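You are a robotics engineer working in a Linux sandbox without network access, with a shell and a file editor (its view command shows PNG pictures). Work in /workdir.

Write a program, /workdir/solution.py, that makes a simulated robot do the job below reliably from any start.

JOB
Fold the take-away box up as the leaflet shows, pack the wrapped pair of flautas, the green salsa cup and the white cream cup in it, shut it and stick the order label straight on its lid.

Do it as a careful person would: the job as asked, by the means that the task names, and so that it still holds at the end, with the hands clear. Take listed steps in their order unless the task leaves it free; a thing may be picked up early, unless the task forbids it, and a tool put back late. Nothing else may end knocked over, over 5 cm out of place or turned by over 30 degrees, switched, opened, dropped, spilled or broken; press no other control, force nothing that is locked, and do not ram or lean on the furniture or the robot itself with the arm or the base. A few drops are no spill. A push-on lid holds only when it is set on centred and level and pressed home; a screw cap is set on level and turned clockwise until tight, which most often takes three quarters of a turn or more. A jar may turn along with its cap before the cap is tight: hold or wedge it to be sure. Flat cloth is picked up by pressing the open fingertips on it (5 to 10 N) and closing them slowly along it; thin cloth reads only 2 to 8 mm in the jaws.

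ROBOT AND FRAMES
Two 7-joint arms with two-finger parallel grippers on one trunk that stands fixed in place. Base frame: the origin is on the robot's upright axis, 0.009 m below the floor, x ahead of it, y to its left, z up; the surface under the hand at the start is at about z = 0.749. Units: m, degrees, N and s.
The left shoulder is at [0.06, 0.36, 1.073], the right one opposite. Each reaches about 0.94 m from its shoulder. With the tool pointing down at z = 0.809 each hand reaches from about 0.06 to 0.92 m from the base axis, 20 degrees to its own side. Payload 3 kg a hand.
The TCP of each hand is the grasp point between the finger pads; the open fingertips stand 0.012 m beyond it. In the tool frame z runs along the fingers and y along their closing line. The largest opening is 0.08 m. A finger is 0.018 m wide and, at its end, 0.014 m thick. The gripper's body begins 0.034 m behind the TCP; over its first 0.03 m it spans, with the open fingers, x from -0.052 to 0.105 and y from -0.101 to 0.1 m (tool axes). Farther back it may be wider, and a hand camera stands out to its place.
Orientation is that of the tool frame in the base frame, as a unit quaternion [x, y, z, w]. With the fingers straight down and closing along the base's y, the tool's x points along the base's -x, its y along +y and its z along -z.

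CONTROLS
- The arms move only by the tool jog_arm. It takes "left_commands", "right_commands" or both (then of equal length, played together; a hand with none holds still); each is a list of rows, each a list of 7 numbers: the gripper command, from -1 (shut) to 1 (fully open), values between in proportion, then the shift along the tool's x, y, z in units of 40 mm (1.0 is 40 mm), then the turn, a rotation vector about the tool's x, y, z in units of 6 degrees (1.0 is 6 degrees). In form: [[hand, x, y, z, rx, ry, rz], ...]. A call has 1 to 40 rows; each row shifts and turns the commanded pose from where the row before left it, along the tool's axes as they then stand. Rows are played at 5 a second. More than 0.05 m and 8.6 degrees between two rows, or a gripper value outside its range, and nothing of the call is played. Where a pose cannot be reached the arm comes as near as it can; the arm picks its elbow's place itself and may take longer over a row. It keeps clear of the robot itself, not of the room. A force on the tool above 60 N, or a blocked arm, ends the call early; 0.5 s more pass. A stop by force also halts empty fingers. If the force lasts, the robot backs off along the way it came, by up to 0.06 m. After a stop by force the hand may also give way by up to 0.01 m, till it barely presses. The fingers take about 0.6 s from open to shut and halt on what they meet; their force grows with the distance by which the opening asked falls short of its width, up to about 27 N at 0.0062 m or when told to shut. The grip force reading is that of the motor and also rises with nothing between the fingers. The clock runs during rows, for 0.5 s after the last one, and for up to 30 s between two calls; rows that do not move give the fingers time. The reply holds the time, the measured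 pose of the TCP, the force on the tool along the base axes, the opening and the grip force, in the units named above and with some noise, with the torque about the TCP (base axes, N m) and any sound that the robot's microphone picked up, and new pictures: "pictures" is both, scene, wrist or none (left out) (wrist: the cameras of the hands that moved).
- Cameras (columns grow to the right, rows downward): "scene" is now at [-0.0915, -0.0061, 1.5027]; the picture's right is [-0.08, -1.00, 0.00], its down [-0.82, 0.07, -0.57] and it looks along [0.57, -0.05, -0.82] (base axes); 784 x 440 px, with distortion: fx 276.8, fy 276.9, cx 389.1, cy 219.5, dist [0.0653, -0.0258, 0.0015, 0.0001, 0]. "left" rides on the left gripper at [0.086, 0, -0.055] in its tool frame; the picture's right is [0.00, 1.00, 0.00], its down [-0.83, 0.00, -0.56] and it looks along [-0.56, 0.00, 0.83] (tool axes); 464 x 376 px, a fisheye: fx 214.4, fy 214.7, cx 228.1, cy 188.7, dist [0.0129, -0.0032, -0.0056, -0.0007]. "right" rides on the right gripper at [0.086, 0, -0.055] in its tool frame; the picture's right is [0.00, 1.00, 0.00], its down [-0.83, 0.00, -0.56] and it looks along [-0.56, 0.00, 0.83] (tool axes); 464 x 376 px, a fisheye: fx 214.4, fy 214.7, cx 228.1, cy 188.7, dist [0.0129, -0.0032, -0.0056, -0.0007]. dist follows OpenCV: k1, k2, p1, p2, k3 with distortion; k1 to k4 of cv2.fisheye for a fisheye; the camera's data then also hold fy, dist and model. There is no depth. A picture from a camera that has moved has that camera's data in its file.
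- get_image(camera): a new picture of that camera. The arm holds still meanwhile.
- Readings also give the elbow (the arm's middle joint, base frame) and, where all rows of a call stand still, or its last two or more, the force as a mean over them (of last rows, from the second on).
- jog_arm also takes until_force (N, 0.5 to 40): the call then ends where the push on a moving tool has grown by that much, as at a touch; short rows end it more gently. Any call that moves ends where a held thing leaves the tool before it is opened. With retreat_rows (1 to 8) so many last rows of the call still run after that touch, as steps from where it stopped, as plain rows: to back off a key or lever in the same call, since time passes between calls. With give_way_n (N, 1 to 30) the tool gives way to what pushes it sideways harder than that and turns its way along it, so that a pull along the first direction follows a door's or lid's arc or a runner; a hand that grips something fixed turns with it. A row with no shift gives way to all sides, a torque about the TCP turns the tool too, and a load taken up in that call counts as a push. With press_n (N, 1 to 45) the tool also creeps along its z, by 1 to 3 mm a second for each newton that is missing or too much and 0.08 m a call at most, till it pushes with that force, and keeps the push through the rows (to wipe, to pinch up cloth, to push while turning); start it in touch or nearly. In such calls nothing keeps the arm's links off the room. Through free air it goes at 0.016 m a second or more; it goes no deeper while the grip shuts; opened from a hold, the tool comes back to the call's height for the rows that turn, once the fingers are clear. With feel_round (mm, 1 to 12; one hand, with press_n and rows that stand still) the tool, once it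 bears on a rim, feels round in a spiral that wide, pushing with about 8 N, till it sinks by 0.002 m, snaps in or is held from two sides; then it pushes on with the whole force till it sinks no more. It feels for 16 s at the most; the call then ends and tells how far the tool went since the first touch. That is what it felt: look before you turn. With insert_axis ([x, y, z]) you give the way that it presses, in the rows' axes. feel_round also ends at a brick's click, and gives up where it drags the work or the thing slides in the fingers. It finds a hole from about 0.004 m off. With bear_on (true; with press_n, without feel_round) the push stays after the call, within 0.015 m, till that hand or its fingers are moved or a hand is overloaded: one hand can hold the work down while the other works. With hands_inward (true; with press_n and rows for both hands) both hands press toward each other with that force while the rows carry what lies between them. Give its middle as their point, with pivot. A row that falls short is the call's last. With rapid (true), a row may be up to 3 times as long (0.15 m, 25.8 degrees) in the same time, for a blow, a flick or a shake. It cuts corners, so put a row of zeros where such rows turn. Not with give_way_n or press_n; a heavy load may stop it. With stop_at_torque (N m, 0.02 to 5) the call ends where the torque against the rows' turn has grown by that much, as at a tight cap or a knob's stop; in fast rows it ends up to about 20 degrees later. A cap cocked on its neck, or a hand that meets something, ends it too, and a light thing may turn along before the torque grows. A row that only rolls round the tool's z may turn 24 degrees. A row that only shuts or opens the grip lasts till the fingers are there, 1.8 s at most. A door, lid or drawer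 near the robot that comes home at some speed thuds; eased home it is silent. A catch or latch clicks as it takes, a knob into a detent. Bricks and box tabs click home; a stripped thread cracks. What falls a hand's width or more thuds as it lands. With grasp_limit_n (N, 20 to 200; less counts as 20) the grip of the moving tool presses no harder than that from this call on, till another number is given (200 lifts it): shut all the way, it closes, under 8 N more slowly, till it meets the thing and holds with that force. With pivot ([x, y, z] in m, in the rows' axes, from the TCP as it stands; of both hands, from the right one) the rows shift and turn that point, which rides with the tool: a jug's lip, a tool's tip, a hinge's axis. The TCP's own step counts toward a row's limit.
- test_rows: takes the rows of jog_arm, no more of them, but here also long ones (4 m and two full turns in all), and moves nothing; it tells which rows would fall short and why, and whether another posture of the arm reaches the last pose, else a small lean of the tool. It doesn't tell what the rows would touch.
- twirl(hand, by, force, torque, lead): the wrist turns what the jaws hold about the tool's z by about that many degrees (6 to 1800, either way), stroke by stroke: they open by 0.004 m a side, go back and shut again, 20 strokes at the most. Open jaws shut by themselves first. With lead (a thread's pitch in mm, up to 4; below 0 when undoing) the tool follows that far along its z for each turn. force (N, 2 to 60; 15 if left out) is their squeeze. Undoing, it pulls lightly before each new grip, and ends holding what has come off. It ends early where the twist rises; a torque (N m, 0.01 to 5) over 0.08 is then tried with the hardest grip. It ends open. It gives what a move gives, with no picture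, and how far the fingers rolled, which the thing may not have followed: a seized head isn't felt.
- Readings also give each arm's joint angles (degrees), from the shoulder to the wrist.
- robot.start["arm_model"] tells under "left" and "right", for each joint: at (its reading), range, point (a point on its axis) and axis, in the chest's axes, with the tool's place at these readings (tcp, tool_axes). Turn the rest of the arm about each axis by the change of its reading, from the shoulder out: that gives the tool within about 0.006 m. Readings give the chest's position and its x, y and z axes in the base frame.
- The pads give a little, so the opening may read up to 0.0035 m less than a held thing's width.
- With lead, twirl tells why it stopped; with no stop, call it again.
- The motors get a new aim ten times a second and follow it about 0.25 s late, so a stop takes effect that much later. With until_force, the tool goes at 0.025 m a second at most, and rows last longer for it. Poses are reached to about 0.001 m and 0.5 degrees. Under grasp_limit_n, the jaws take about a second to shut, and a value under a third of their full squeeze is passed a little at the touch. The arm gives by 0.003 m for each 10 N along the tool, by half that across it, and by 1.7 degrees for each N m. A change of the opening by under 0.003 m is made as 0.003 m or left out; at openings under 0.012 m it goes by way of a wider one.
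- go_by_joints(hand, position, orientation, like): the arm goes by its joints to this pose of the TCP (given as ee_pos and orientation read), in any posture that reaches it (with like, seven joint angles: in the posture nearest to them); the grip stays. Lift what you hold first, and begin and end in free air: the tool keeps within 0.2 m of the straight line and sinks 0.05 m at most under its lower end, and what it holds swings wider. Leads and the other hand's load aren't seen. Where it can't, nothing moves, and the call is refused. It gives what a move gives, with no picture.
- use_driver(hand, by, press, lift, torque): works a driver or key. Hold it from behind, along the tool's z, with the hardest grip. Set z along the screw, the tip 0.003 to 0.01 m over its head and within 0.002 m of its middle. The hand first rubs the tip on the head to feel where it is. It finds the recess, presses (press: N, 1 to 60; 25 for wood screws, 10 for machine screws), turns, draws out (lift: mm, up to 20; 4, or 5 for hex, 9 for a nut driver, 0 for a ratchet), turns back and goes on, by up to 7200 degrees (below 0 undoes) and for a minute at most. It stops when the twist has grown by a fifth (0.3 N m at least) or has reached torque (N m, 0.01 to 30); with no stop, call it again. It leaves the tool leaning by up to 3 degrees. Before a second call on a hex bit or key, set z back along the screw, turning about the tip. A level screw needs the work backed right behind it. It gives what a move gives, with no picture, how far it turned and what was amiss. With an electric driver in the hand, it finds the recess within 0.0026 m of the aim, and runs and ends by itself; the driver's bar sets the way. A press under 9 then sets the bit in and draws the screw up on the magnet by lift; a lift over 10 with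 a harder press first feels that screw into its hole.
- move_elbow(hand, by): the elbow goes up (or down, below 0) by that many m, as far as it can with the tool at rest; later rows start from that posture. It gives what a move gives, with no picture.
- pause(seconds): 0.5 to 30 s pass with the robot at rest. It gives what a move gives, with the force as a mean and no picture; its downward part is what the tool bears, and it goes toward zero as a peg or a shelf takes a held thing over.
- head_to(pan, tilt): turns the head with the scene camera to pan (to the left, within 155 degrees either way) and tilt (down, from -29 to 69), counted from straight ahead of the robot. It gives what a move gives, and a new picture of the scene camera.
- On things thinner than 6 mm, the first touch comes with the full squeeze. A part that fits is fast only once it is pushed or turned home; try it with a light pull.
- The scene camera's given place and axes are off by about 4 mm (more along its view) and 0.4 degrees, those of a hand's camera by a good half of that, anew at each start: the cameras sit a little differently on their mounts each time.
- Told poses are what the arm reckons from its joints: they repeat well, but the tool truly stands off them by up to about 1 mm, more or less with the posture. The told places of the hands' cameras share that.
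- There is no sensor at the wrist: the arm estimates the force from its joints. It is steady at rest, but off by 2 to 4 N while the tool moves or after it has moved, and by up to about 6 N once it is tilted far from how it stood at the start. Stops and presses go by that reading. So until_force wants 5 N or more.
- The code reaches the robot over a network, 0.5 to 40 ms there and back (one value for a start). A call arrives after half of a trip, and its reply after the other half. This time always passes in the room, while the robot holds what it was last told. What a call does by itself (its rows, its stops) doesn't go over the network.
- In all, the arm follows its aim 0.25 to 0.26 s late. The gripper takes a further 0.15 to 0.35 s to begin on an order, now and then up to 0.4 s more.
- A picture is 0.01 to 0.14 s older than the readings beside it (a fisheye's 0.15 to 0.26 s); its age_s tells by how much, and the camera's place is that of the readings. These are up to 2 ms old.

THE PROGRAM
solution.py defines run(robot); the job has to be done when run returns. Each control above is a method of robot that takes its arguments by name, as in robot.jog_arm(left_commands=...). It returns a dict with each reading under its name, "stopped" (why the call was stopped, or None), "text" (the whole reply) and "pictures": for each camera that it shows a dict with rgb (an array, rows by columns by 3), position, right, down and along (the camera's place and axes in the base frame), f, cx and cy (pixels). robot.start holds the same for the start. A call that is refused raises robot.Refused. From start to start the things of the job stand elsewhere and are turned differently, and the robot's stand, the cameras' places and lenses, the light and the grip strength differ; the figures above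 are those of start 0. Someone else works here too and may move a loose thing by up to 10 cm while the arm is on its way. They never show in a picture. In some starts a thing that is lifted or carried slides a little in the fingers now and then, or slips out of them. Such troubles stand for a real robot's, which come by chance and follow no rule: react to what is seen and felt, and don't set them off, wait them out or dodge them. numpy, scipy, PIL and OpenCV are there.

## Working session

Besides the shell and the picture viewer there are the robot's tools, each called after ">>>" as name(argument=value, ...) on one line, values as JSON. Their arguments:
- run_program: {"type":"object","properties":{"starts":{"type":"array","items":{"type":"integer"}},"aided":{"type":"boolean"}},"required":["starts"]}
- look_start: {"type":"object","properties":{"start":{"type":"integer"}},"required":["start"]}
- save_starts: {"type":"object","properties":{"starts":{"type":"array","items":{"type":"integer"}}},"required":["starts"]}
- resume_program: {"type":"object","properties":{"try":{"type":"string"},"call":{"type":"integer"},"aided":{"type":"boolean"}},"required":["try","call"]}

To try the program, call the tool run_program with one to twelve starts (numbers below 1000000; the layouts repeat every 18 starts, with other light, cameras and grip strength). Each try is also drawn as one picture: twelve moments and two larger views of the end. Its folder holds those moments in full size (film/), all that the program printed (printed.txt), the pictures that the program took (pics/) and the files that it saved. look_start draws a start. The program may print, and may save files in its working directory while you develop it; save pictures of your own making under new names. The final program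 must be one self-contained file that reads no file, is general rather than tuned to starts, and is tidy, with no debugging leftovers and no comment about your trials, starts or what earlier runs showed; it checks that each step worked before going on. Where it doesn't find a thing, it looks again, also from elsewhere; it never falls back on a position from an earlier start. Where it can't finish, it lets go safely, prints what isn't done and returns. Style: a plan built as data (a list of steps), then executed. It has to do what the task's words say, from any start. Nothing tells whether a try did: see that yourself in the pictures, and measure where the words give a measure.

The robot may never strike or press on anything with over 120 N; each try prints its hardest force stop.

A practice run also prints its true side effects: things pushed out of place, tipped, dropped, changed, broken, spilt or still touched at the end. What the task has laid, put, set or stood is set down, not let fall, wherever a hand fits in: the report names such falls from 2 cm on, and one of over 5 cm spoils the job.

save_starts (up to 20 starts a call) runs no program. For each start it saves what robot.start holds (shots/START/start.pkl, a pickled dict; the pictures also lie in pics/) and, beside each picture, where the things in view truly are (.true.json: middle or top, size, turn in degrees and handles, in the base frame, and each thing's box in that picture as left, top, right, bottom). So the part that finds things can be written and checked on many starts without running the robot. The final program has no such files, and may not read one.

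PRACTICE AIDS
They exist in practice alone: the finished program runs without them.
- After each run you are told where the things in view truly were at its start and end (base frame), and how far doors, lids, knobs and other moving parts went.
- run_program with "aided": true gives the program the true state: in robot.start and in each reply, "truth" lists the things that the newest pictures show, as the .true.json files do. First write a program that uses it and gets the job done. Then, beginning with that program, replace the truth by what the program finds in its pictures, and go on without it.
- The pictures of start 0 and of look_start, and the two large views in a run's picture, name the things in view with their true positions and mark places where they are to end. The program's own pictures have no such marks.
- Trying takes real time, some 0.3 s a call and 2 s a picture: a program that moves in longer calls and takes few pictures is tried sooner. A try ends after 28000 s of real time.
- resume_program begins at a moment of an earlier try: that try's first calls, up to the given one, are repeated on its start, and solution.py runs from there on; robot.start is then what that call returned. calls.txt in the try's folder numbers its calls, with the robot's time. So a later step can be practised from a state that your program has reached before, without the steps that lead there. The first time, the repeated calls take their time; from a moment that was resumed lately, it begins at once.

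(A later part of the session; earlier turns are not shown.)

```bash
cd /workdir && cat src/g_job.py
```

```text
# ---------------------------------------------------------------- the work

Load = namedtuple('Load', 'width grip spot')


def both(*aims):
    return {side: list(aims) for side in NAME}


def need(condition, trouble):
    if not condition:
        raise Trouble(trouble)


class Job:
    """The steps of the job. Each raises Trouble where it did not work."""

    def __init__(self, robot):
        self.robot = robot
        self.arms = Arms(robot)
        self.eyes = Eyes(robot, self.arms)
        self.gauge_views, self.edge, self.work_x = [], None, None
        self.holder = None  # the side whose hand holds the box
        self.load = None  # the food in the left hand
        self.slack = 0  # how many times a cup slid through the fingers
        self.label_slip = 0, 0  # how far the held label lies ahead and is turned

    def move(self, paths, frame=None, **options):
        return self.arms.move({side: [aim.on(side) for aim in aims] for side, aims in paths.items()},
                              frame or self.eyes.box, **options)

    def hand(self, side, frame=None):
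        return lambda *aims, **options: self.move({side: aims}, frame, **options)

    def stand_by(self, side, *aims):
        """Takes a free hand through open air to where it waits or looks."""
        self.hand(side)(*aims)
        self.arms.untwist(side)

    def here(self, side):
        """The hand's aim in the box frame, written for the right hand."""
        aim, box = self.arms.aim[side], self.eyes.box
        return Aim(box.from_base(aim.at((0, 0, 0))), rz(-box.yaw) @ aim.attitude, aim.opening).on(side)

    def see_box(self, sides, *loose):
        """Measures the box with the cameras of these free hands; where that fails, again from higher up."""
        cameras = [NAME[side] for side in sides]
        try:
            return self.eyes.find_box(self.eyes.look(*cameras), *loose)
        except Trouble:
            aims = {side: self.arms.aim[side] for side in sides}
            self.arms.move({side: [aim.but((0, 0, 80))] for side, aim in aims.items()}, speed=120)
            views = self.eyes.look(*cameras, 'scene')
            return self.eyes.find_box(views, *loose)

    def box_moved(self, *sides):
        """Checks that the box still stands where it was, and follows it if not."""
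        known = self.eyes.box
        if self.see_box(sides) > 6:
            return True
        self.eyes.box = known
        return False

    def search(self, side, places, height, find, what):
        """Looks down on one place after the other, till find gives something for the views and the place."""
        for place in places:
            self.arms.move({side: [looking_at(side, place, self.eyes.box.origin[2] + height)]})
            self.arms.untwist(side)
            found = find(self.eyes.look(NAME[side]), place)
            if found is not None:
                return found
        raise Trouble(f'the {what} is not to be seen')

    def holds(self, side, least, most, what):
        """Checks a grip by its width, and limits its force till the hand opens again."""
        need(least < self.arms.width(side) < most, f'the {NAME[side]} hand does not hold {what}')
        if self.arms.squeeze(side) > HOLDING_FORCE + 3:
            self.hand(side)(self.here(side), grasp_limit_n=HOLDING_FORCE)

    def pinch(self, side, aim, what):
        """Grips a single card. The jaws first set it straight, since a plain shut halts on slanted card."""
        for openings in ((3.2,), (12, 4.2), (12, 3.2)):
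            for opening in openings:
                self.hand(side)(aim.but(opening=opening), wait=4)
            self.hand(side)(aim.but(opening=0), wait=1)
            if self.arms.width(side) < 3.6:
                break
        self.holds(side, 1.5, 5, what)

    def roomy_place(self, x, left_reach, right_reach, y=-20.0):
        """The box's frame at that x, as near y as the board and the label feeder allow."""
        board, feeder = rim(self.eyes.board), rim(self.eyes.label.to_base(FEEDER))
        most = np.min(board[:, 1] - np.interp(board[:, 0] - x, *left_reach))
        least = np.max(feeder[:, 1] + np.interp(feeder[:, 0] - x, *right_reach))
        spare = np.clip((most - least) / 2, 0, 15)
        return Frame(x, min(max(y, least + spare), most - spare), self.eyes.box.origin[2], 0)

    def carry(self, side, left_reach, right_reach):
        """Takes the held box to where the next work has room. It is lifted a little, or its contents would wander."""
        hand, grip = self.hand(side), self.here(side)
        hand(grip.but((0, 0, 2.5)))
        self.eyes.box = self.roomy_place(self.work_x, left_reach, right_reach)
        hand(grip.but((0, 0, 2.5)), speed=60)
        hand(grip)

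    def back_off(self):
        """The hands that don't hold the box draw back along their fingers and rise."""
        clear = (self.eyes.box.origin[2] if self.eyes.box else 0) + 150
        for side in NAME:
            aim = self.arms.aim[side]
            if side != self.holder and aim.place[2] < clear:
                out = aim.but(back=50)
                self.arms.move({side: [out, out.but((0, 0, max(clear - out.place[2], 0)))]}, speed=80)

    def give_up(self):
        """Sets down what is carried, opens the hands and takes them clear."""
        if self.load:
            self.back_off()
            hand, grip = self.hand(LEFT, self.load.spot), self.load.grip
            hand(upright(0, 0, 120, grip), upright(0, 0, 40, grip), speed=100)
            hand(upright(0, 0, 2, grip), speed=15, until_force=6)
        self.holder = self.load = None
        self.arms.move({side: [aim.but(opening=min(self.arms.width(side) + 20, 80))] for side, aim in self.arms.aim.items()},
                       wait=4)
        self.back_off()

    # ---- the flat blank

    def survey(self):
        """Finds the blank, the board, the label and the table's edge, and gauges the hand cameras on the blank."""
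        eyes = self.eyes
        views = eyes.views_in(self.robot.start)
        for pan in (20, -20):
            if eyes.find_blank(views):
                break
            reply = self.robot.head_to(pan=pan, tilt=55)
            views += eyes.views_in(reply)
        need(eyes.box or eyes.find_blank(views), 'the flat box is not to be seen')
        scene = [view for view in views if view.camera == 'scene']
        middle = Frame(*eyes.box.to_base((60, 0, 0)), 0)
        over = {LEFT: middle.to_base((-30, 380, BOARD)), RIGHT: middle.to_base((-30, -380, FEEDER_HEIGHT))}
        board, label = eyes.find_board(scene, over[LEFT], 300), eyes.find_label(scene, over[RIGHT], 260)
        over = {LEFT: over[LEFT] if board is None else board.mean(0), RIGHT: label.origin if label else over[RIGHT]}
        self.arms.move({side: [looking_at(side, over[side], middle.origin[2] + 220)] for side in NAME})
        close = eyes.look('left', 'right')
        self.gauge_views = [view for view in views if view.camera != 'scene'] + close
        for aim in (upright(-40, -190, 260, 80, 90), upright(20, -150, 170, 80, 170)):
            self.move(both(aim), middle)
            self.gauge_views += eyes.look('left', 'right')
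        eyes.gauge(self.gauge_views, 15)

        table = eyes.box.origin[2]
        self.edge = find_table_edge(scene + self.gauge_views[4:], table) or find_table_edge(self.gauge_views, table)
        need(self.edge, "the table's edge is not to be seen")
        over[LEFT][2], over[RIGHT][2] = table + BOARD, table + FEEDER_HEIGHT
        eyes.board, eyes.label = eyes.find_board(close[:1], over[LEFT]), eyes.find_label(close[1:], over[RIGHT])
        if eyes.board is None:
            eyes.board = self.search(LEFT, round_about(over[LEFT]), 240, eyes.find_board, 'board')
        eyes.label = eyes.label or self.search(RIGHT, round_about(over[RIGHT]), 200, eyes.find_label, 'label')
        eyes.food = dict.fromkeys((FLAUTAS, SALSA, CREAM), Frame(*eyes.board.mean(0), 0))

    def slide_to_edge(self):
        """The hands, set into notches of the blank, slide it till its front wall overhangs the table."""
        def corners(*poses):
            return {side: [(in_corner(-side, *pose) if turned_right else in_gap(*pose)).but((0, 0, lift[side]))
                           for pose in poses] for side in NAME}

        eyes, lift = self.eyes, dict.fromkeys(NAME, 0.0)
        turned_right = eyes.box.yaw < -12
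        self.move(corners((130, 10)))
        self.see_box(NAME)
        for _ in range(4):
            self.move(corners((25, 10)))
            if self.see_box(NAME) < 5:
                break
            self.gauge_views = []
        self.move(corners((7, 10)), speed=60)
        need(self.move(corners((-10, 10)), speed=10, until_force=6), 'the table was not felt')
        self.move({side: [self.here(side).but((0, 0, -1.5))] for side in NAME}, wait=1)
        touch = {side: self.arms.measured(side).at((-9, 0, 0))[2] for side in NAME}
        eyes.box.origin[2] = table = np.mean(list(touch.values()))
        if self.gauge_views:
            eyes.gauge(self.gauge_views, 0.2)
        self.gauge_views, eyes.box.origin[2] = [], table
        lift = {side: touch[side] - table for side in NAME}
        self.move(corners((0.5, 10), (0.5, 1)), speed=30)

        goal = eyes.box
        for _ in range(3):
            goal = self.roomy_place(goal.origin[0] + 102 - self.edge.from_base(goal.origin)[0], FLAP_SWEEP, FLAP_SWEEP)
        goal.yaw, self.work_x = self.edge.yaw, np.clip(450, goal.origin[0] + 5, goal.origin[0] + 95)
        way = np.linspace([*eyes.box.origin, eyes.box.yaw], [*goal.origin, goal.yaw], 11)[1:]
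        self.arms.move({side: [Frame(*pose).aim(aims[0].on(side)) for pose in way]
                        for side, aims in corners((0.5, 1)).items()}, speed=50)
        eyes.box = goal
        self.move(corners((1, 6), (130, 6)), speed=100)
        self.see_box(NAME)
        miss = *goal.from_base(eyes.box.origin)[:2], eyes.box.yaw - goal.yaw
        need(np.all(np.abs(miss) < (8, 16, 4)), 'the flat box did not follow to the table edge')

    def take_front_wall(self):
        left, right = self.hand(LEFT), self.hand(RIGHT)
        clear = under_front_edge(0, 10, radius=192)
        self.move({RIGHT: [ON_BACK_WALL.but((0, -60, 100)), ON_BACK_WALL.but((0, 0, 10))],
                   LEFT: [upright(-60, -130, 110, 80, 90), clear.but((0, 0, 30))]})
        right(ON_BACK_WALL.but((0, 0, -7)), speed=30)
        left(clear, under_front_edge(0, 10), speed=40)
        left(*[under_front_edge(*pose) for pose in ((2, 16), (5, 25), (10, 35), (20, 38, 4), (30, 38, 7.5), (42, 36, 10))],
             speed=100)
        left(round_front_wall(54, 54, 80), speed=80)
        self.pinch(LEFT, round_front_wall(54, 54), 'the front wall')
        self.holder = LEFT
        right(ON_BACK_WALL.but((0, 0, 10)), ON_BACK_WALL.but((60, -200, 160)))

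    def bend_back_wall(self):
        """Tips the floor over the back crease, while the right hand keeps the blank's far end from sliding away."""
        def held(tilt, slope, up=0, share=1.0):
            return round_front_wall(tilt, slope).but((-share * nearer, 0, up))

        def pin(z, v=-62):
            return Aim((275 - nearer, v, z), rx(35) @ rz(-90), 0, (-9, 0, 0))

        left, right = self.hand(LEFT), self.hand(RIGHT)
        ahead, across = self.eyes.box.to_base((275, 37, 0))[:2] - SHOULDER[LEFT]
        nearer = np.clip(ahead - np.sqrt(max(730 ** 2 - across ** 2, 0)), 0, 125)  # keeps the wrist within reach
        self.stand_by(RIGHT, pin(130, -260))
        left(held(58, 68, 18, 0), held(67, 84, 18), held(72, 98, 5), speed=130)
        right(pin(70), pin(12), speed=180)
        right(pin(-1), speed=25)
        left(held(85, 100, 3), held(100, 108, 3), held(114, 116, 2), speed=80)
        right(pin(60), pin(130, -260), speed=180)
        left(held(124, 118, 1), held(136, 120), speed=80, wait=10)
        self.arms.move({RIGHT: [looking_at(RIGHT, self.eyes.box.to_base((60, -360, 0)), self.eyes.box.origin[2] + 200)]})
        left(held(115, 100, 2), held(95, 81, 3), held(75, 62, 2), held(60, 54, 1), speed=130)
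        left(*[held(*pose) for pose in ((48, 54, 1), (46, 54, 6, 0), (40, 58, 0, 0), (30, 65, 1, 0),
                                        (20, 72, 2, 0), (10, 80, 3, 0), (0, 90, 4, 0))], speed=100)
        self.eyes.box = self.roomy_place(self.work_x, FLAT_FLAP, WALL_WORK)
        self.move({LEFT: [held(0, 90, 4, 0)], RIGHT: [ASIDE]}, speed=120)
        self.holds(LEFT, 1.5, 5, 'the front wall')
        self.eyes.creases.update(front=90, back=60)
        self.see_box([RIGHT], 'back')
        need(self.eyes.creases['back'] > 45, 'the back wall does not stay up')

    def hold_front_wall(self):
        """The right hand keeps the wall up while the left one grips anew, leaning out of the way."""
        left, right, grip = self.hand(LEFT), self.hand(RIGHT), HOLDS[RIGHT][0]
        helping = round_front_wall(0, 90, 30, v=-80, out=30)
        right(helping.but(back=70))
        right(helping, speed=80)
        self.pinch(RIGHT, helping, 'the front wall')
        left(self.here(LEFT).but(opening=14), wait=2)
        left(grip.but(opening=14))
        self.pinch(LEFT, grip.but((0, 0, 1)), 'the front wall')
        right(helping, wait=3)
        self.move({RIGHT: [helping.but(back=70), ASIDE], LEFT: [grip.but((0, 0, -1))]})
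        self.arms.untwist(RIGHT)
        self.see_box([RIGHT], 'back')

    # ---- the sides

    def fold_ears(self, side):
        hand = self.hand(side)
        hand(at_ear(-88, -145, 140, 35), at_ear(-88, -135, 90, 35))
        hand(at_ear(-88, -135, 38, 35), speed=80)
        hand(at_ear(-55, -127, 38, 40), at_ear(-32, -106, 38, 40), at_ear(-28, -80, 38, 45, 0, -10), speed=100)
        hand(at_ear(-28, -135, 38, 45), at_ear(-10, -170, 45, 30, 80), at_ear(108, -165, 45, 35, 80, 0, 40), speed=150)
        hand(at_ear(108, -136, 36, 35, 80, 0, 40), speed=100)
        hand(at_ear(55, -128, 38, 40, 80, 5, 40), at_ear(36, -108, 38, 48, 80, 10, 40), speed=100)
        hand(at_ear(25, -106, 38, 52, 50, 0, 25), wait=2)
        hand(at_ear(25, -68, 33, 57, 50, 0, 25), speed=60, wait=12)
        hand(at_ear(25, -135, 38, 45, 50, 0, 25), speed=60)
        self.stand_by(side, at_ear(-10, -180, 70, 40, 80), ASIDE)
        ears = [f'{NAME[side]} front ear', f'{NAME[side]} back ear']
        self.eyes.creases.update(dict.fromkeys(ears, 75))
        self.see_box([side], 'back', *ears)
        need(all(self.eyes.creases[ear] > 45 for ear in ears), 'an ear does not stay in')

    def raise_side(self, side):
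        """The other hand tilts the box, so that this one gets round the flat side flap and bends it up."""
        def tilted(aim):
            return aim.turned(rx(-tilt), (0, edge, 0))

        hand, (_, edge, tilt) = self.hand(side), HOLDS[side]
        grip = self.here(-side)
        self.hand(-side)(tilted(grip.on(LEFT)).on(LEFT), speed=60)
        hand(tilted(astride_side(-245, 40, 37)), tilted(astride_side(-245, -16, 37)), speed=160)
        hand(*map(tilted, (astride_side(-217, -14, 40), astride_side(-214, 0, 42),
< truncated lines 290-392 >
...0), 'the tuck flap')
        hand(*[round_tuck(*pose) for pose in ((-15, 15), (-30, 35), (-45, 55), (-60, 75), (-75, 95), (-90, 112), (-102, 125))],
             speed=70, wait=14)
        hand(round_tuck(-88, 108), round_tuck(-74, 90), round_tuck(-60, 72), speed=80)
        hand(round_tuck(-60, 72, 30), wait=3)
        hand(round_tuck(-60, 72, 30).but(back=50), speed=100)
        self.stand_by(LEFT, BESIDE_LID)
        self.eyes.creases.update(lid=-59, tuck=70)
        self.see_box([LEFT], 'lid', 'tuck')
        need(self.eyes.creases['lid'] < -45 and self.eyes.creases['tuck'] > 45, 'the lid does not stay back')

    def raise_lid(self):
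        hand, start = self.hand(LEFT), self.eyes.creases['lid'] - 10
        hand(upright(60, -200, 230, 60, 20), behind_lid(start).but((12, 0, 120)))
        hand(behind_lid(start).but((12, 0, 0)), speed=100)
        hand(*map(behind_lid, np.linspace(start, 0, 6)), speed=80, wait=10)
        hand(behind_lid(-15), behind_lid(-30), behind_lid(-45), behind_lid(-45).but((0, 0, 80)), speed=120)
        self.stand_by(LEFT, BESIDE_LID)
        self.eyes.creases['lid'] = -24
        self.see_box([LEFT], 'lid', 'tuck')

    def shut_lid(self):
        """The hand, astride the lid's front crease, keeps the tuck flap bent till it is inside the front wall."""
        hand, lid, tuck = self.hand(LEFT), self.eyes.creases['lid'], self.eyes.creases['tuck']
        above = on_tuck(lid, tuck, 51, 62, 13.5).but((14, 0, 16))
        hand(above.but((0, 0, 30)))
        hand(above, on_tuck(lid + 3, 90, 51, 62, 13.5), on_tuck(lid + 8, 112, 51, 62, 13.5), speed=60)
        hand(on_tuck(-8, 114, 39, 55), astride_lid_crease(-3, 112, 24, 39), speed=40, ease=True, wait=2)
        hand(astride_lid_crease(-3, 112, 34), speed=40, ease=True)
        self.unclamp(RIGHT)
        hand(*[astride_lid_crease(lid, 106, 36 + lid) for lid in (12, 22, 34)], speed=35, ease=True)
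        for more in (0, 8, 16):
            way = [astride_lid_crease(lid, tuck + more, short, along) for lid, tuck, short, along in TUCKING]
            hand(*way[:3], speed=35, ease=True)
            jammed = hand(*way[3:], speed=25, ease=True, until_force=20)
            if not jammed:
                break
        need(not jammed, 'the tuck flap does not go in')
        hand(astride_lid_crease(74, 109, 74, 27), on_lid(75, 74, -3, 80), speed=25, ease=True)
        jammed = hand(on_lid(77, 72, 14, 80), *[on_lid(lid, 70, 24, 80) for lid in (80, 85, 91)],
                      speed=25, wait=2, until_force=30)
        hand(on_lid(91, 70, 24, 80).but((0, 0, 40)), speed=40)
        need(not jammed, 'the lid does not go down')
        self.eyes.creases.update({'lid': 90, 'tuck': 90, 'back': 90, 'left wing': 90, 'right wing': 90})

    def check_lid(self):
        """Presses the lid home again if it stands open."""
        hand = self.hand(LEFT)
        for _ in range(3):
            self.stand_by(LEFT, OVER_LID)
            self.see_box(NAME, 'lid')
            if self.eyes.creases['lid'] > 87:
                return
            hand(upright(-30, -70, 130, 0, 90))
            hand(upright(-30, -70, 63, 0, 90), speed=25, wait=3, until_force=25)
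            hand(upright(-30, -70, 130, 0, 90), speed=40)
        need(self.eyes.creases['lid'] > 80, 'the lid does not stay shut')

    # ---- the food

    def see_food(self, name, views, place, reach=190):
        """Finds a piece of food near a place, on the board or beside it."""
        eyes, table = self.eyes, self.eyes.box.origin[2]
        frame = eyes.find_food(views, name, (*place[:2], table + BOARD), reach)
        if frame and cv2.pointPolygonTest(np.float32(eyes.board[:, :2]), frame.origin[:2].tolist(), True) < -15:
            frame = eyes.find_food(views, name, (*frame.origin[:2], table), 20)
        eyes.food[name] = frame or eyes.food[name]
        return frame

    def see_packed(self, name, u, v, reach):
        """Looks for a piece of food near that place in the box. Gives its place there."""
        eyes = self.eyes
        for aim in (upright(-10, 0, 115, 80, 90), upright(0, 0, 130, 80))[::1 if name == FLAUTAS else -1]:
            self.hand(LEFT)(aim, speed=150)
            frame = eyes.find_food(eyes.look('left'), name, eyes.box.to_base((u, v, CARD)), reach, PACKED_PATTERNS)
            if frame:
                return eyes.box.from_base(frame.origin)
        return None

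    def grip_yaw(self, name):
        food = self.eyes.food
        if name == FLAUTAS:
            return wrap(food[name].yaw + 60, 180) - 60
        others = np.array([frame.origin for other, frame in food.items() if other != name] + [self.eyes.box.origin])

        def room(yaw):
            fingers = Frame(*food[name].origin, yaw).to_base([(0, -50, 0), (0, 50, 0)])
            return min(np.linalg.norm(fingers[:, None] - others, axis=2).min(), 65) - abs(yaw + 30) / 20

        return max(range(-120, 61, 10), key=room)

    def hover_over(self, name, opening):
        """Comes down over a piece of food, following it if it is moved. Gives the views of it where it lies."""
        def all_food(views, place):
            return {other: self.see_food(other, views, place) for other in eyes.food}[name]

        eyes, heights, views = self.eyes, [110, 40], []
        places = [eyes.food[name].origin, eyes.box.to_base((0, 200, 0)), *round_about(eyes.board.mean(0))]
        self.search(LEFT, places, 190, all_food, name)
        for _ in range(8):
            old = eyes.food[name]
            self.hand(LEFT, Frame(*old.origin, self.grip_yaw(name)))(upright(0, 0, heights[0], opening), speed=140)
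            views += eyes.look('left')
            new = self.see_food(name, views[-1:], old.origin, 130)
            need(new, f'the {name} is no longer to be seen')
            moved = np.linalg.norm(new.origin - old.origin) + abs(wrap(new.yaw - old.yaw, 180)) / 2
            views = views if moved < 5 else views[-1:]
            heights = heights[1:] if moved < (20 if heights[0] > 50 else 5) else heights
            if not heights:
                return views
        raise Trouble(f'the {name} does not lie still')

    def reach_round(self, name, width, height):
        """Lowers the open fingers on both sides of a piece of food. Gives the frame of that grip."""
        spot = Frame(*self.eyes.food[name].origin, lean_and_yaw(self.arms.aim[LEFT].attitude, LEFT)[1])
        hand = self.hand(LEFT, spot)
        hand(upright(0, 0, 36, width + 17), wait=1)
        need(not hand(upright(0, 0, height, width + 17), speed=25, until_force=8), f'a finger landed beside the {name}')
        return spot

    def pick_flautas(self):
        self.hover_over(FLAUTAS, 70)
        spot = self.reach_round(FLAUTAS, FLAUTAS_WIDTH, 8)
        # An opening just under the width may make the jaws shut hard, so each order goes well under it.
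        for grip in (FLAUTAS_WIDTH - 4.3, FLAUTAS_WIDTH - 7.5):
            self.hand(LEFT, spot)(upright(0, 0, 8, grip), wait=4)
            if self.arms.squeeze(LEFT) > 2:
                break
        self.load = Load(FLAUTAS_WIDTH, grip, spot)
        self.hand(LEFT, spot)(upright(0, 0, 100, grip), speed=100)
        self.feel_flautas()

    def pick_cup(self, name):
        """The thin cup is not squeezed: the fingers close round its narrow foot, and it hangs by its rim."""
        width = self.eyes.measure_cup(self.hover_over(name, 80), self.eyes.food[name])
        spot = self.reach_round(name, width, 8)
        hand, grip = self.hand(LEFT, spot), round(width - 2.9 - min(self.slack, 2))
        hand(upright(0, 0, -10, width + 17), speed=10, until_force=6)
        spot.origin[2] = self.arms.measured(LEFT).place[2]
        hand(upright(0, 0, 1, width + 8), wait=2)
        hand(upright(0, 0, 1, grip), wait=4)
        self.load = Load(width, grip, spot)
        hand(upright(0, 0, 9, grip), speed=20)
        hand(upright(0, 0, 105, grip), speed=100)
        if self.eyes.find_food(self.eyes.look('left'), name, spot.origin, 15):
            hand(upright(0, 0, 36, grip), speed=100)
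            hand(upright(0, 0, 36, 80), wait=3)
            self.load, self.slack = None, self.slack + 1
            raise Trouble(f'the {name} did not come along')

    def feel_flautas(self):
        if self.arms.squeeze(LEFT) < 1.5:
            self.load = None
            raise Trouble('the flautas are not in the fingers')

    def pack_flautas(self):
        """Lays the flautas midway between the side walls, since the lid's wings have to pass their ends."""
        def held(u, v, z):
            return Aim((u, v, z), rz(90) @ rx(-8), grip)

        if not self.load:
            self.pick_flautas()
        eyes, hand, (width, grip, _) = self.eyes, self.hand(LEFT), self.load
        hand(held(-30, -170, 115), held(-20, 0, 110), speed=150)
        need(not self.box_moved(RIGHT), 'the box has been moved')
        self.feel_flautas()
        seen = eyes.find_food(eyes.look('left'), FLAUTAS, eyes.box.to_base((-20, 0, 101)), 30)
        slip = eyes.box.from_base(seen.origin)[1] if seen else 0
        hand(held(0, slip, 72), held(0, slip, 38), speed=60)
        hand(held(0, slip, 26), speed=20)
        self.load = None
        hand(held(0, slip, 26).but(opening=width + 8), wait=4)
        hand(held(-4, slip, 80).but(opening=width + 8), speed=80)
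        need(self.see_packed(FLAUTAS, 0, 0, 50) is not None, 'the flautas are not in the box')
        del eyes.food[FLAUTAS]

    def push_flautas(self):
        """A finger pushes the flautas to the back wall, while the right hand holds the box down."""
        left, right = self.hand(LEFT), self.hand(RIGHT)
        self.stand_by(RIGHT, ASIDE)
        self.see_box([RIGHT])
        place = self.see_packed(FLAUTAS, 0, 0, 50)
        need(place is not None, 'the flautas are not in the box')
        v = -np.clip(place[1], -20, 30)
        right(on_side_wall(130).but((0, -70, 0)), on_side_wall(80))
        right(on_side_wall(56), speed=15, until_force=8)
        right(self.here(RIGHT).but((0, 0, -2)), wait=1)
        left(upright(-90, v, 90, 80, 90), speed=120)
        left(upright(-90, v, 30, 80, 90), speed=70)
        left(upright(-90, v, 20, 80, 90), upright(-46, v, 20, 80, 90), speed=30)
        left(upright(-56, v, 20, 80, 90), upright(-56, v, 100, 80, 90), speed=80)
        self.stand_by(RIGHT, on_side_wall(90), on_side_wall(130).but((0, -70, 0)), ASIDE)
        self.see_box([RIGHT])
        place = self.see_packed(FLAUTAS, 20, 0, 50)
        need(place is not None and place[0] > 24, 'the flautas leave no room for the cups')
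        left(upright(-30, -200, 150, 80, 90))

    def pack_cup(self, name, v):
        """The hand leans a little as it sets the cup down, so that its palm clears the side wall."""
        if not self.load:
            self.pick_cup(name)
        hand, (width, grip, _) = self.hand(LEFT), self.load
        down = Aim((-24, v + 4 * np.sign(v), 12.5), rx(9 * np.sign(v)), grip)
        hand(upright(-30, -200, 108, grip), upright(-24, v, 100, grip), speed=150)
        need(not self.box_moved(RIGHT), 'the box has been moved')
        hand(upright(-24, v, 40, grip), speed=60)
        hand(down, speed=20, until_force=8)
        down = self.here(LEFT)
        need(down.place[2] < 20, f'something is in the way of the {name}')
        self.load = None
        hand(down.but(opening=width + 7), wait=4)
        hand(down.but((0, 0, 28), opening=width + 7), speed=50)
        if name == SALSA:  # it is pushed on to the right, to make room for the other cup
            hand(upright(-24, -26, 40, 13), speed=60, wait=2)
            hand(upright(-24, -26, 22, 13), upright(-24, 61 - width, 22, 13), speed=35)
            hand(upright(-24, -10, 22, 13), upright(-24, -10, 50, 13), speed=60)
            v = 81 - width / 2
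        hand(self.here(LEFT).but((0, 0, 60)), speed=100)
        need(self.see_packed(name, -24, -v, 24) is not None, f'the {name} is not in the box')
        del self.eyes.food[name]
        hand(upright(-30, -200, 150, 80))

    # ---- the label

    def take_label(self):
        """Peels the label off its feeder, holds it over the lid and sees how it hangs in the fingers."""
        eyes, shown = self.eyes, round_label((-35, -60, 120))
        eyes.label = self.search(RIGHT, round_about(eyes.label.origin), FEEDER_HEIGHT + 110, eyes.find_label, 'label')
        hand, corner = self.hand(RIGHT, eyes.label), round_label((-48, -26, 0), 32, opening=40)
        hand(Aim((-80, -50, 35), rx(30), 40), corner.but((-5, -30, 0)), speed=150)
        hand(corner, speed=50)
        hand(corner.but(opening=0), wait=6)
        hand(corner.but((52, 0, 112), opening=0), speed=40)
        self.box_moved(LEFT)
        self.move({RIGHT: [round_label((0, -240, 190), 15), shown.but((0, 0, 65))], LEFT: [OVER_LID]}, speed=120)
        self.hand(RIGHT)(shown, speed=50)
        self.hand(LEFT)(upright(75, 30, 150, 80, 170), speed=120)
        grip = Frame(*eyes.box.to_base(shown.place), eyes.box.yaw)
        hang = eyes.find_held_label(eyes.look('left'), grip)
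        need(hang, 'the label is not in the fingers')
        self.label_slip = grip.from_base(hang.origin)[0], hang.yaw - grip.yaw

    def lay_label(self):
        """The label's drooping far end is set on the lid and pinned there, then the right fingers slide off it."""
        def held(u, roll, opening=0):
            return round_label((u - ahead, -59.5 - abs(turn), 110), 0, roll, opening).turned(rz(turn), (-41, -60, 0))

        def pin(z):
            return upright(47, 36, z, 36, 170)

        left, right = self.hand(LEFT), self.hand(RIGHT)
        ahead, askew = self.label_slip
        turn = -askew - 1.4  # the sagging label turns to the left as it lies down
        right(held(-41, 0), held(-41, 6), held(-41, 12), held(-41, 18), held(-38, 18), speed=30)
        left(pin(100), speed=80)
        left(pin(72), speed=40)
        left(pin(63), speed=15, wait=3)
        right(held(-38, 18, 24), wait=4)
        right(held(-82, 18, 24), speed=20)
        right(held(-95, 10, 24).but((0, -60, 55)), ASIDE, speed=150)
        left(pin(72), speed=10)
        left(upright(0, 20, 150, 80, 180), speed=120)
        self.see_box(NAME, 'lid')

    def press_label(self):
        eyes, hand = self.eyes, self.hand(LEFT)
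        label = eyes.fit_label(eyes.look('left'), Frame(*eyes.box.to_base((0, -40, LID_TOP)), eyes.box.yaw))
        need(label, 'the label is not on the lid')
        u0, v0, _ = eyes.box.from_base(label.origin)
        for opening, places in ((0, (47, 28, 9, -9, -28, -47)), (36, (-47, -28, -9, 9, 28, 47, -35))):
            hand(upright(u0 + places[0], -v0, 90, opening), speed=150)
            for u in places:
                hand(upright(u0 + u, -v0, 76, opening), speed=80)
                hand(upright(u0 + u, -v0, 61 + u / 40, opening), speed=20, wait=1)
                hand(upright(u0 + u, -v0, 76, opening), speed=20)
        hand(upright(0, -40, 150, 80), speed=120)
```

```bash
cd /workdir && cat src/a_head.py src/b_motion.py src/h_plan.py
```

```text
"""Folds the take-away box, packs it, shuts it and labels it.

Lengths are in mm and angles in degrees. The box frame has its origin on the table
under the middle of the box's floor, u (x) toward the lid, v (y) to the left, z up.
"""
import re
from collections import namedtuple
from contextlib import suppress

import cv2
import numpy as np
from scipy import ndimage
from scipy.spatial.transform import Rotation


# ---------------------------------------------------------------- poses and motion

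LEFT, RIGHT = 1, -1
NAME = {LEFT: 'left', RIGHT: 'right'}
SHOULDER = {LEFT: np.array([60.0, 360.0]), RIGHT: np.array([60.0, -360.0])}
TIP = 12.0
HOLDING_FORCE, NO_LIMIT = 35, 200
DOWN = np.diag([-1.0, 1.0, -1.0])
MIRROR = np.diag([1.0, -1.0, 1.0])


class Trouble(Exception):
    """A step did not go as planned."""


def sin(angle):
    return np.sin(np.radians(angle))


def cos(angle):
    return np.cos(np.radians(angle))


def wrap(angle, period=360.0):
    return (angle + period / 2) % period - period / 2


def rx(a):
    return np.array([[1, 0, 0], [0, cos(a), -sin(a)], [0, sin(a), cos(a)]])


def ry(a):
    return np.array([[cos(a), 0, sin(a)], [0, 1, 0], [-sin(a), 0, cos(a)]])


def rz(a):
    return np.array([[cos(a), -sin(a), 0], [sin(a), cos(a), 0], [0, 0, 1]])


def turn_between(a, b):
    """The rotation vector, in a's axes, that turns a into b."""
    return Rotation.from_matrix(a.T @ b).as_rotvec(degrees=True)


class Aim:
    """A place for a point of the hand, with the hand's attitude and opening.

    The attitude is the turn from the upright hand that has its camera toward -x.
    The point is given in tool axes from the middle between the fingertips.
    """

    def __init__(self, place, attitude, opening=0.0, point=(0, 0, 0)):
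        self.place = np.array(place, float)
        self.attitude = attitude
        self.opening = opening
        self.point = np.array(point, float)

    @property
    def axes(self):
        return self.attitude @ DOWN

    def at(self, point):
        return self.place + self.axes @ (np.array(point, float) - self.point)

    def but(self, shift=(0, 0, 0), back=0.0, opening=None):
        """The same aim, shifted, drawn back along the fingers or opened otherwise."""
        return Aim(self.place + shift - back * self.axes[:, 2], self.attitude,
                   self.opening if opening is None else opening, self.point)

    def turned(self, turn, about):
        return Aim(turn @ (self.place - about) + about, turn @ self.attitude, self.opening, self.point)

    def on(self, side):
        """This aim, written for the right side, on the given side."""
        if side == RIGHT:
            return self
        return Aim(MIRROR @ self.place, MIRROR @ self.attitude @ MIRROR, self.opening, MIRROR @ self.point)


class Frame:
    """An upright frame on the table."""

    def __init__(self, x, y, z, yaw):
        self.origin = np.array([x, y, z], float)
        self.yaw = float(yaw)

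    def to_base(self, points):
        return np.asarray(points, float) @ rz(self.yaw).T + self.origin

    def from_base(self, points):
        return (np.asarray(points, float) - self.origin) @ rz(self.yaw)

    def gap(self, other):
        """How far a point 60 mm from the origin may move on the way to the other frame."""
        return np.linalg.norm(self.origin - other.origin) + 60 * abs(sin(self.yaw - other.yaw))

    def aim(self, aim):
        return Aim(self.to_base(aim.place), rz(self.yaw) @ aim.attitude, aim.opening, aim.point)


BASE = Frame(0, 0, 0, 0)


def lean_and_yaw(attitude, side):
    """Splits an attitude into a lean and a yaw within the wrist's range on that side."""
    up = attitude[:, 2]
    axis = np.array([-up[1], up[0], 0.0])
    lean = axis * np.arctan2(np.hypot(*up[:2]), up[2]) / max(np.hypot(*up[:2]), 1e-9)
    rest = Rotation.from_rotvec(-lean).as_matrix() @ attitude
    return lean, wrap(np.degrees(np.arctan2(rest[1, 0], rest[0, 0])) + 45 * side) - 45 * side


def row(start, end):
    """The jog row that leads from one aim to the next."""
    shift = (end.at((0, 0, -TIP)) - start.at((0, 0, -TIP))) @ start.axes
    return [end.opening / 40 - 1, *(shift / 40), *(turn_between(start.axes, end.axes) / 6)]


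def between(side, start, end, count, ease=False):
    """So many evenly spaced aims from start to end. With ease the opening changes evenly too."""
    (lean0, yaw0), (lean1, yaw1) = lean_and_yaw(start.attitude, side), lean_and_yaw(end.attitude, side)
    origin, opening = start.at(end.point), start.opening if ease else end.opening
    return [Aim(origin + share * (end.place - origin),
                Rotation.from_rotvec(lean0 + share * (lean1 - lean0)).as_matrix() @ rz(yaw0 + share * (yaw1 - yaw0)),
                opening + share * (end.opening - opening), end.point) for share in np.arange(1, count + 1) / count]


def row_count(side, start, end, speed, ease):
    way = max(np.linalg.norm(end.place - start.at(end.point)), ease * abs(end.opening - start.opening))
    count = max(1, int(np.ceil(way / (speed / 5))))
    while True:
        aims = [start] + between(side, start, end, count)
        rows = np.array([row(a, b) for a, b in zip(aims, aims[1:])])
        if np.linalg.norm(rows[:, 1:4], axis=1).max() < 1.15 and np.linalg.norm(rows[:, 4:], axis=1).max() < 1.35:
            return count
        count += 1


class Arms:
    """Plays lists of aims as rows, and keeps the commanded poses and the last readings."""

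    def __init__(self, robot):
        self.robot = robot
        self.reading = robot.start
        self.clicks = 0
        self.aim = {side: self.measured(side, min(self.width(side), 80.0)) for side in NAME}

    def measured(self, side, opening=None):
        axes = Rotation.from_quat(self.reading[NAME[side] + '_orientation']).as_matrix()
        place = 1000 * np.array(self.reading[NAME[side] + '_ee_pos']) + TIP * axes[:, 2]
        return Aim(place, axes @ DOWN, self.aim[side].opening if opening is None else opening)

    def width(self, side):
        return 1000 * self.reading[NAME[side] + '_gripper_width']

    def squeeze(self, side):
        return self.reading[NAME[side] + '_grasp_force']

    def force(self, side):
        return np.array(self.reading.get(NAME[side] + '_mean force', self.reading[NAME[side] + '_force']))

    def take(self, reply):
        """Keeps a reply's readings and tells why its call was stopped, if it was."""
        self.reading = reply
        self.clicks += sum(line.count('click') for line in reply['text'].splitlines() if line.startswith('heard'))
        return reply['stopped']

    def rest(self, seconds):
        self.take(self.robot.pause(seconds=seconds))

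    def steps(self, paths, speed, ease=False):
        """One aim a row for each hand, so that the hands pass their aims in step."""
        paths = {side: [self.aim[side]] + path for side, path in paths.items()}
        steps = {side: [] for side in paths}
        for i in range(max(map(len, paths.values())) - 1):
            legs = {side: (path[min(i, len(path) - 1)], path[min(i + 1, len(path) - 1)]) for side, path in paths.items()}
            count = max(row_count(side, *leg, speed, ease) for side, leg in legs.items())
            for side, leg in legs.items():
                steps[side] += between(side, *leg, count, ease)
        if ease:  # the fingers lag behind the arm, so they get their orders a row early
            steps = {side: [a.but(opening=b.opening) for a, b in zip(aims, aims[1:] + aims[-1:])]
                     for side, aims in steps.items()}
        return steps

    def arrive(self, side, aims):
        """Notes the commanded pose. Rows are relative, so it is taken from the readings where it may have strayed."""
        aim, now = aims[-1], self.measured(side, aims[-1].opening)
        way, miss = (np.linalg.norm(now.place - other.at((0, 0, 0))) for other in (self.aim[side], aim))
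        fell_short = re.search(NAME[side] + ' hand out of reach', self.reading['text'])
        free = np.linalg.norm(self.force(side)) < 6
        strayed = miss > 1.2 or np.linalg.norm(turn_between(aim.axes, now.axes)) > 0.8
        self.aim[side] = now if strayed and (free and way > 80 or fell_short and (free or miss > 8)) else aim

    def move(self, paths, frame=BASE, speed=240.0, wait=0, ease=False, **options):
        """Leads the hands through their lists of aims. Tells whether a touch ended it."""
        steps = self.steps({side: [frame.aim(aim) for aim in path] for side, path in paths.items()}, speed, ease)
        steps = {side: aims + aims[-1:] * wait for side, aims in steps.items()}
        if all(aims[0].opening for aims in steps.values()):
            options['grasp_limit_n'] = NO_LIMIT
        while any(steps.values()):
            commands = {NAME[side] + '_commands': [row(a, b) for a, b in zip([self.aim[side]] + aims, aims[:40])]
                        for side, aims in steps.items()}
            stop = self.take(self.robot.jog_arm(**commands, **options))
            if not stop:
                for side, aims in steps.items():
                    self.arrive(side, aims[:40])
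                steps = {side: aims[40:] for side, aims in steps.items()}
                continue
            asked, self.aim = self.aim, {side: self.measured(side, min(self.width(side), 80.0)) for side in NAME}
            for side in NAME:
                self.aim[side].opening = steps.get(side, [asked[side]])[-1].opening
            if 'until_force' in options and 'as much as was asked' in stop:
                return True
            if 'left the tool' not in stop:
                raise Trouble(stop)
            # Card that slides between open fingers is reported as lost; the grips are checked by their width.
            done = int(re.search(r'row (\d+)', stop).group(1)) if 'row ' in stop else 40
            rest = {side: steps[side][done:] or steps[side][-1:] if side in steps else [asked[side]] for side in NAME}
            steps = self.steps(rest, max(speed, 60.0))
        return False

    def settle_arm(self, side, aim, like):
        """Takes the hand to an aim by the arm's joints, into a posture like the given one."""
        stop = self.take(self.robot.go_by_joints(
            hand=NAME[side], position=(aim.at((0, 0, -TIP)) / 1000).tolist(),
            orientation=Rotation.from_matrix(aim.axes).as_quat().tolist(), like=like))
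        self.aim[side] = self.measured(side)
        if stop:
            raise Trouble(stop)

    def untwist(self, side):
        """Swings a free arm's elbow back into the upright plane; left alone it wanders into a joint's limit."""
        for _ in range(2):
            shoulder, lift, twist, *rest = map(float, self.reading[NAME[side] + '_joint angles'])
            if abs(twist) > 20:
                with suppress(self.robot.Refused):
                    self.settle_arm(side, self.aim[side], [shoulder + twist, lift, 0.0, *rest])


# ---------------------------------------------------------------- the plan

Step = namedtuple('Step', 'what action arguments tries')


def step(what, action, *arguments, tries=1):
    return Step(what, action, arguments, tries)


PLAN = [
    step('survey the table', Job.survey, tries=2),
    step('slide the flat box to the table edge', Job.slide_to_edge, tries=4),
    step('take the front wall', Job.take_front_wall),
    step('bend the back and front walls up', Job.bend_back_wall),
    step('hold the front wall', Job.hold_front_wall),
    step('fold the right ears', Job.fold_ears, RIGHT, tries=2),
    step('raise the right side', Job.raise_side, RIGHT),
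    step('square the right side', Job.square_first_side),
    step('lock the right side', Job.lock_side, RIGHT, -93.5),
    step('change hands', Job.change_hands),
    step('fold the left ears', Job.fold_ears, LEFT, tries=2),
    step('raise the left side', Job.raise_side, LEFT),
    step('stand the left side', Job.stand_second_side),
    step('lock the left side', Job.lock_side, LEFT, -100),
    step('let go', Job.unclamp, LEFT),
    step('hold the left wall', Job.clamp, LEFT, tries=3),
    step('make room', Job.carry, LEFT, SHUT_BOX, WING_WORK),
    step('fold the right wing', Job.fold_wing, RIGHT, tries=3),
    step('let go', Job.unclamp, LEFT),
    step('hold the right wall', Job.clamp, RIGHT, tries=3),
    step('make room', Job.carry, RIGHT, OVER_BOARD, WALL_GRIP),
    step('fold the left wing', Job.fold_wing, LEFT, tries=3),
    step('make room', Job.carry, RIGHT, PACKING, WALL_GRIP),
    step('fold the tuck flap', Job.fold_tuck),
    step('let go', Job.unclamp, RIGHT),
    step('pack the flautas', Job.pack_flautas, tries=4),
    step('push the flautas to the back', Job.push_flautas, tries=3),
    step('pack the salsa cup', Job.pack_cup, SALSA, 30, tries=4),
    step('pack the cream cup', Job.pack_cup, CREAM, -30, tries=4),
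    step('hold the right wall', Job.clamp, RIGHT, tries=3),
    step('make room', Job.carry, RIGHT, SHUT_BOX, LABEL_WORK),
    step('raise the lid', Job.raise_lid),
    step('shut the lid', Job.shut_lid),
    step('check the lid', Job.check_lid),
    step('take the label', Job.take_label, tries=2),
    step('lay the label', Job.lay_label),
    step('press the label', Job.press_label),
    step('check the lid', Job.check_lid),
]


def perform(job, planned):
    """Tries a step as often as the plan allows. Tells whether it worked."""
    for attempt in range(planned.tries):
        try:
            if attempt:
                job.back_off()
            planned.action(job, *planned.arguments)
            return True
        except (Trouble, job.robot.Refused) as trouble:
            print(f'Trying to {planned.what}: {trouble}')
    return False


def run(robot):
    job = Job(robot)
    for index, planned in enumerate(PLAN):
        if not perform(job, planned):
            print('Not done:', ', '.join(later.what for later in PLAN[index:]))
            perform(job, step('let go', Job.give_up, tries=2))
            return
    print('The box is folded, packed, shut and labelled.')
```

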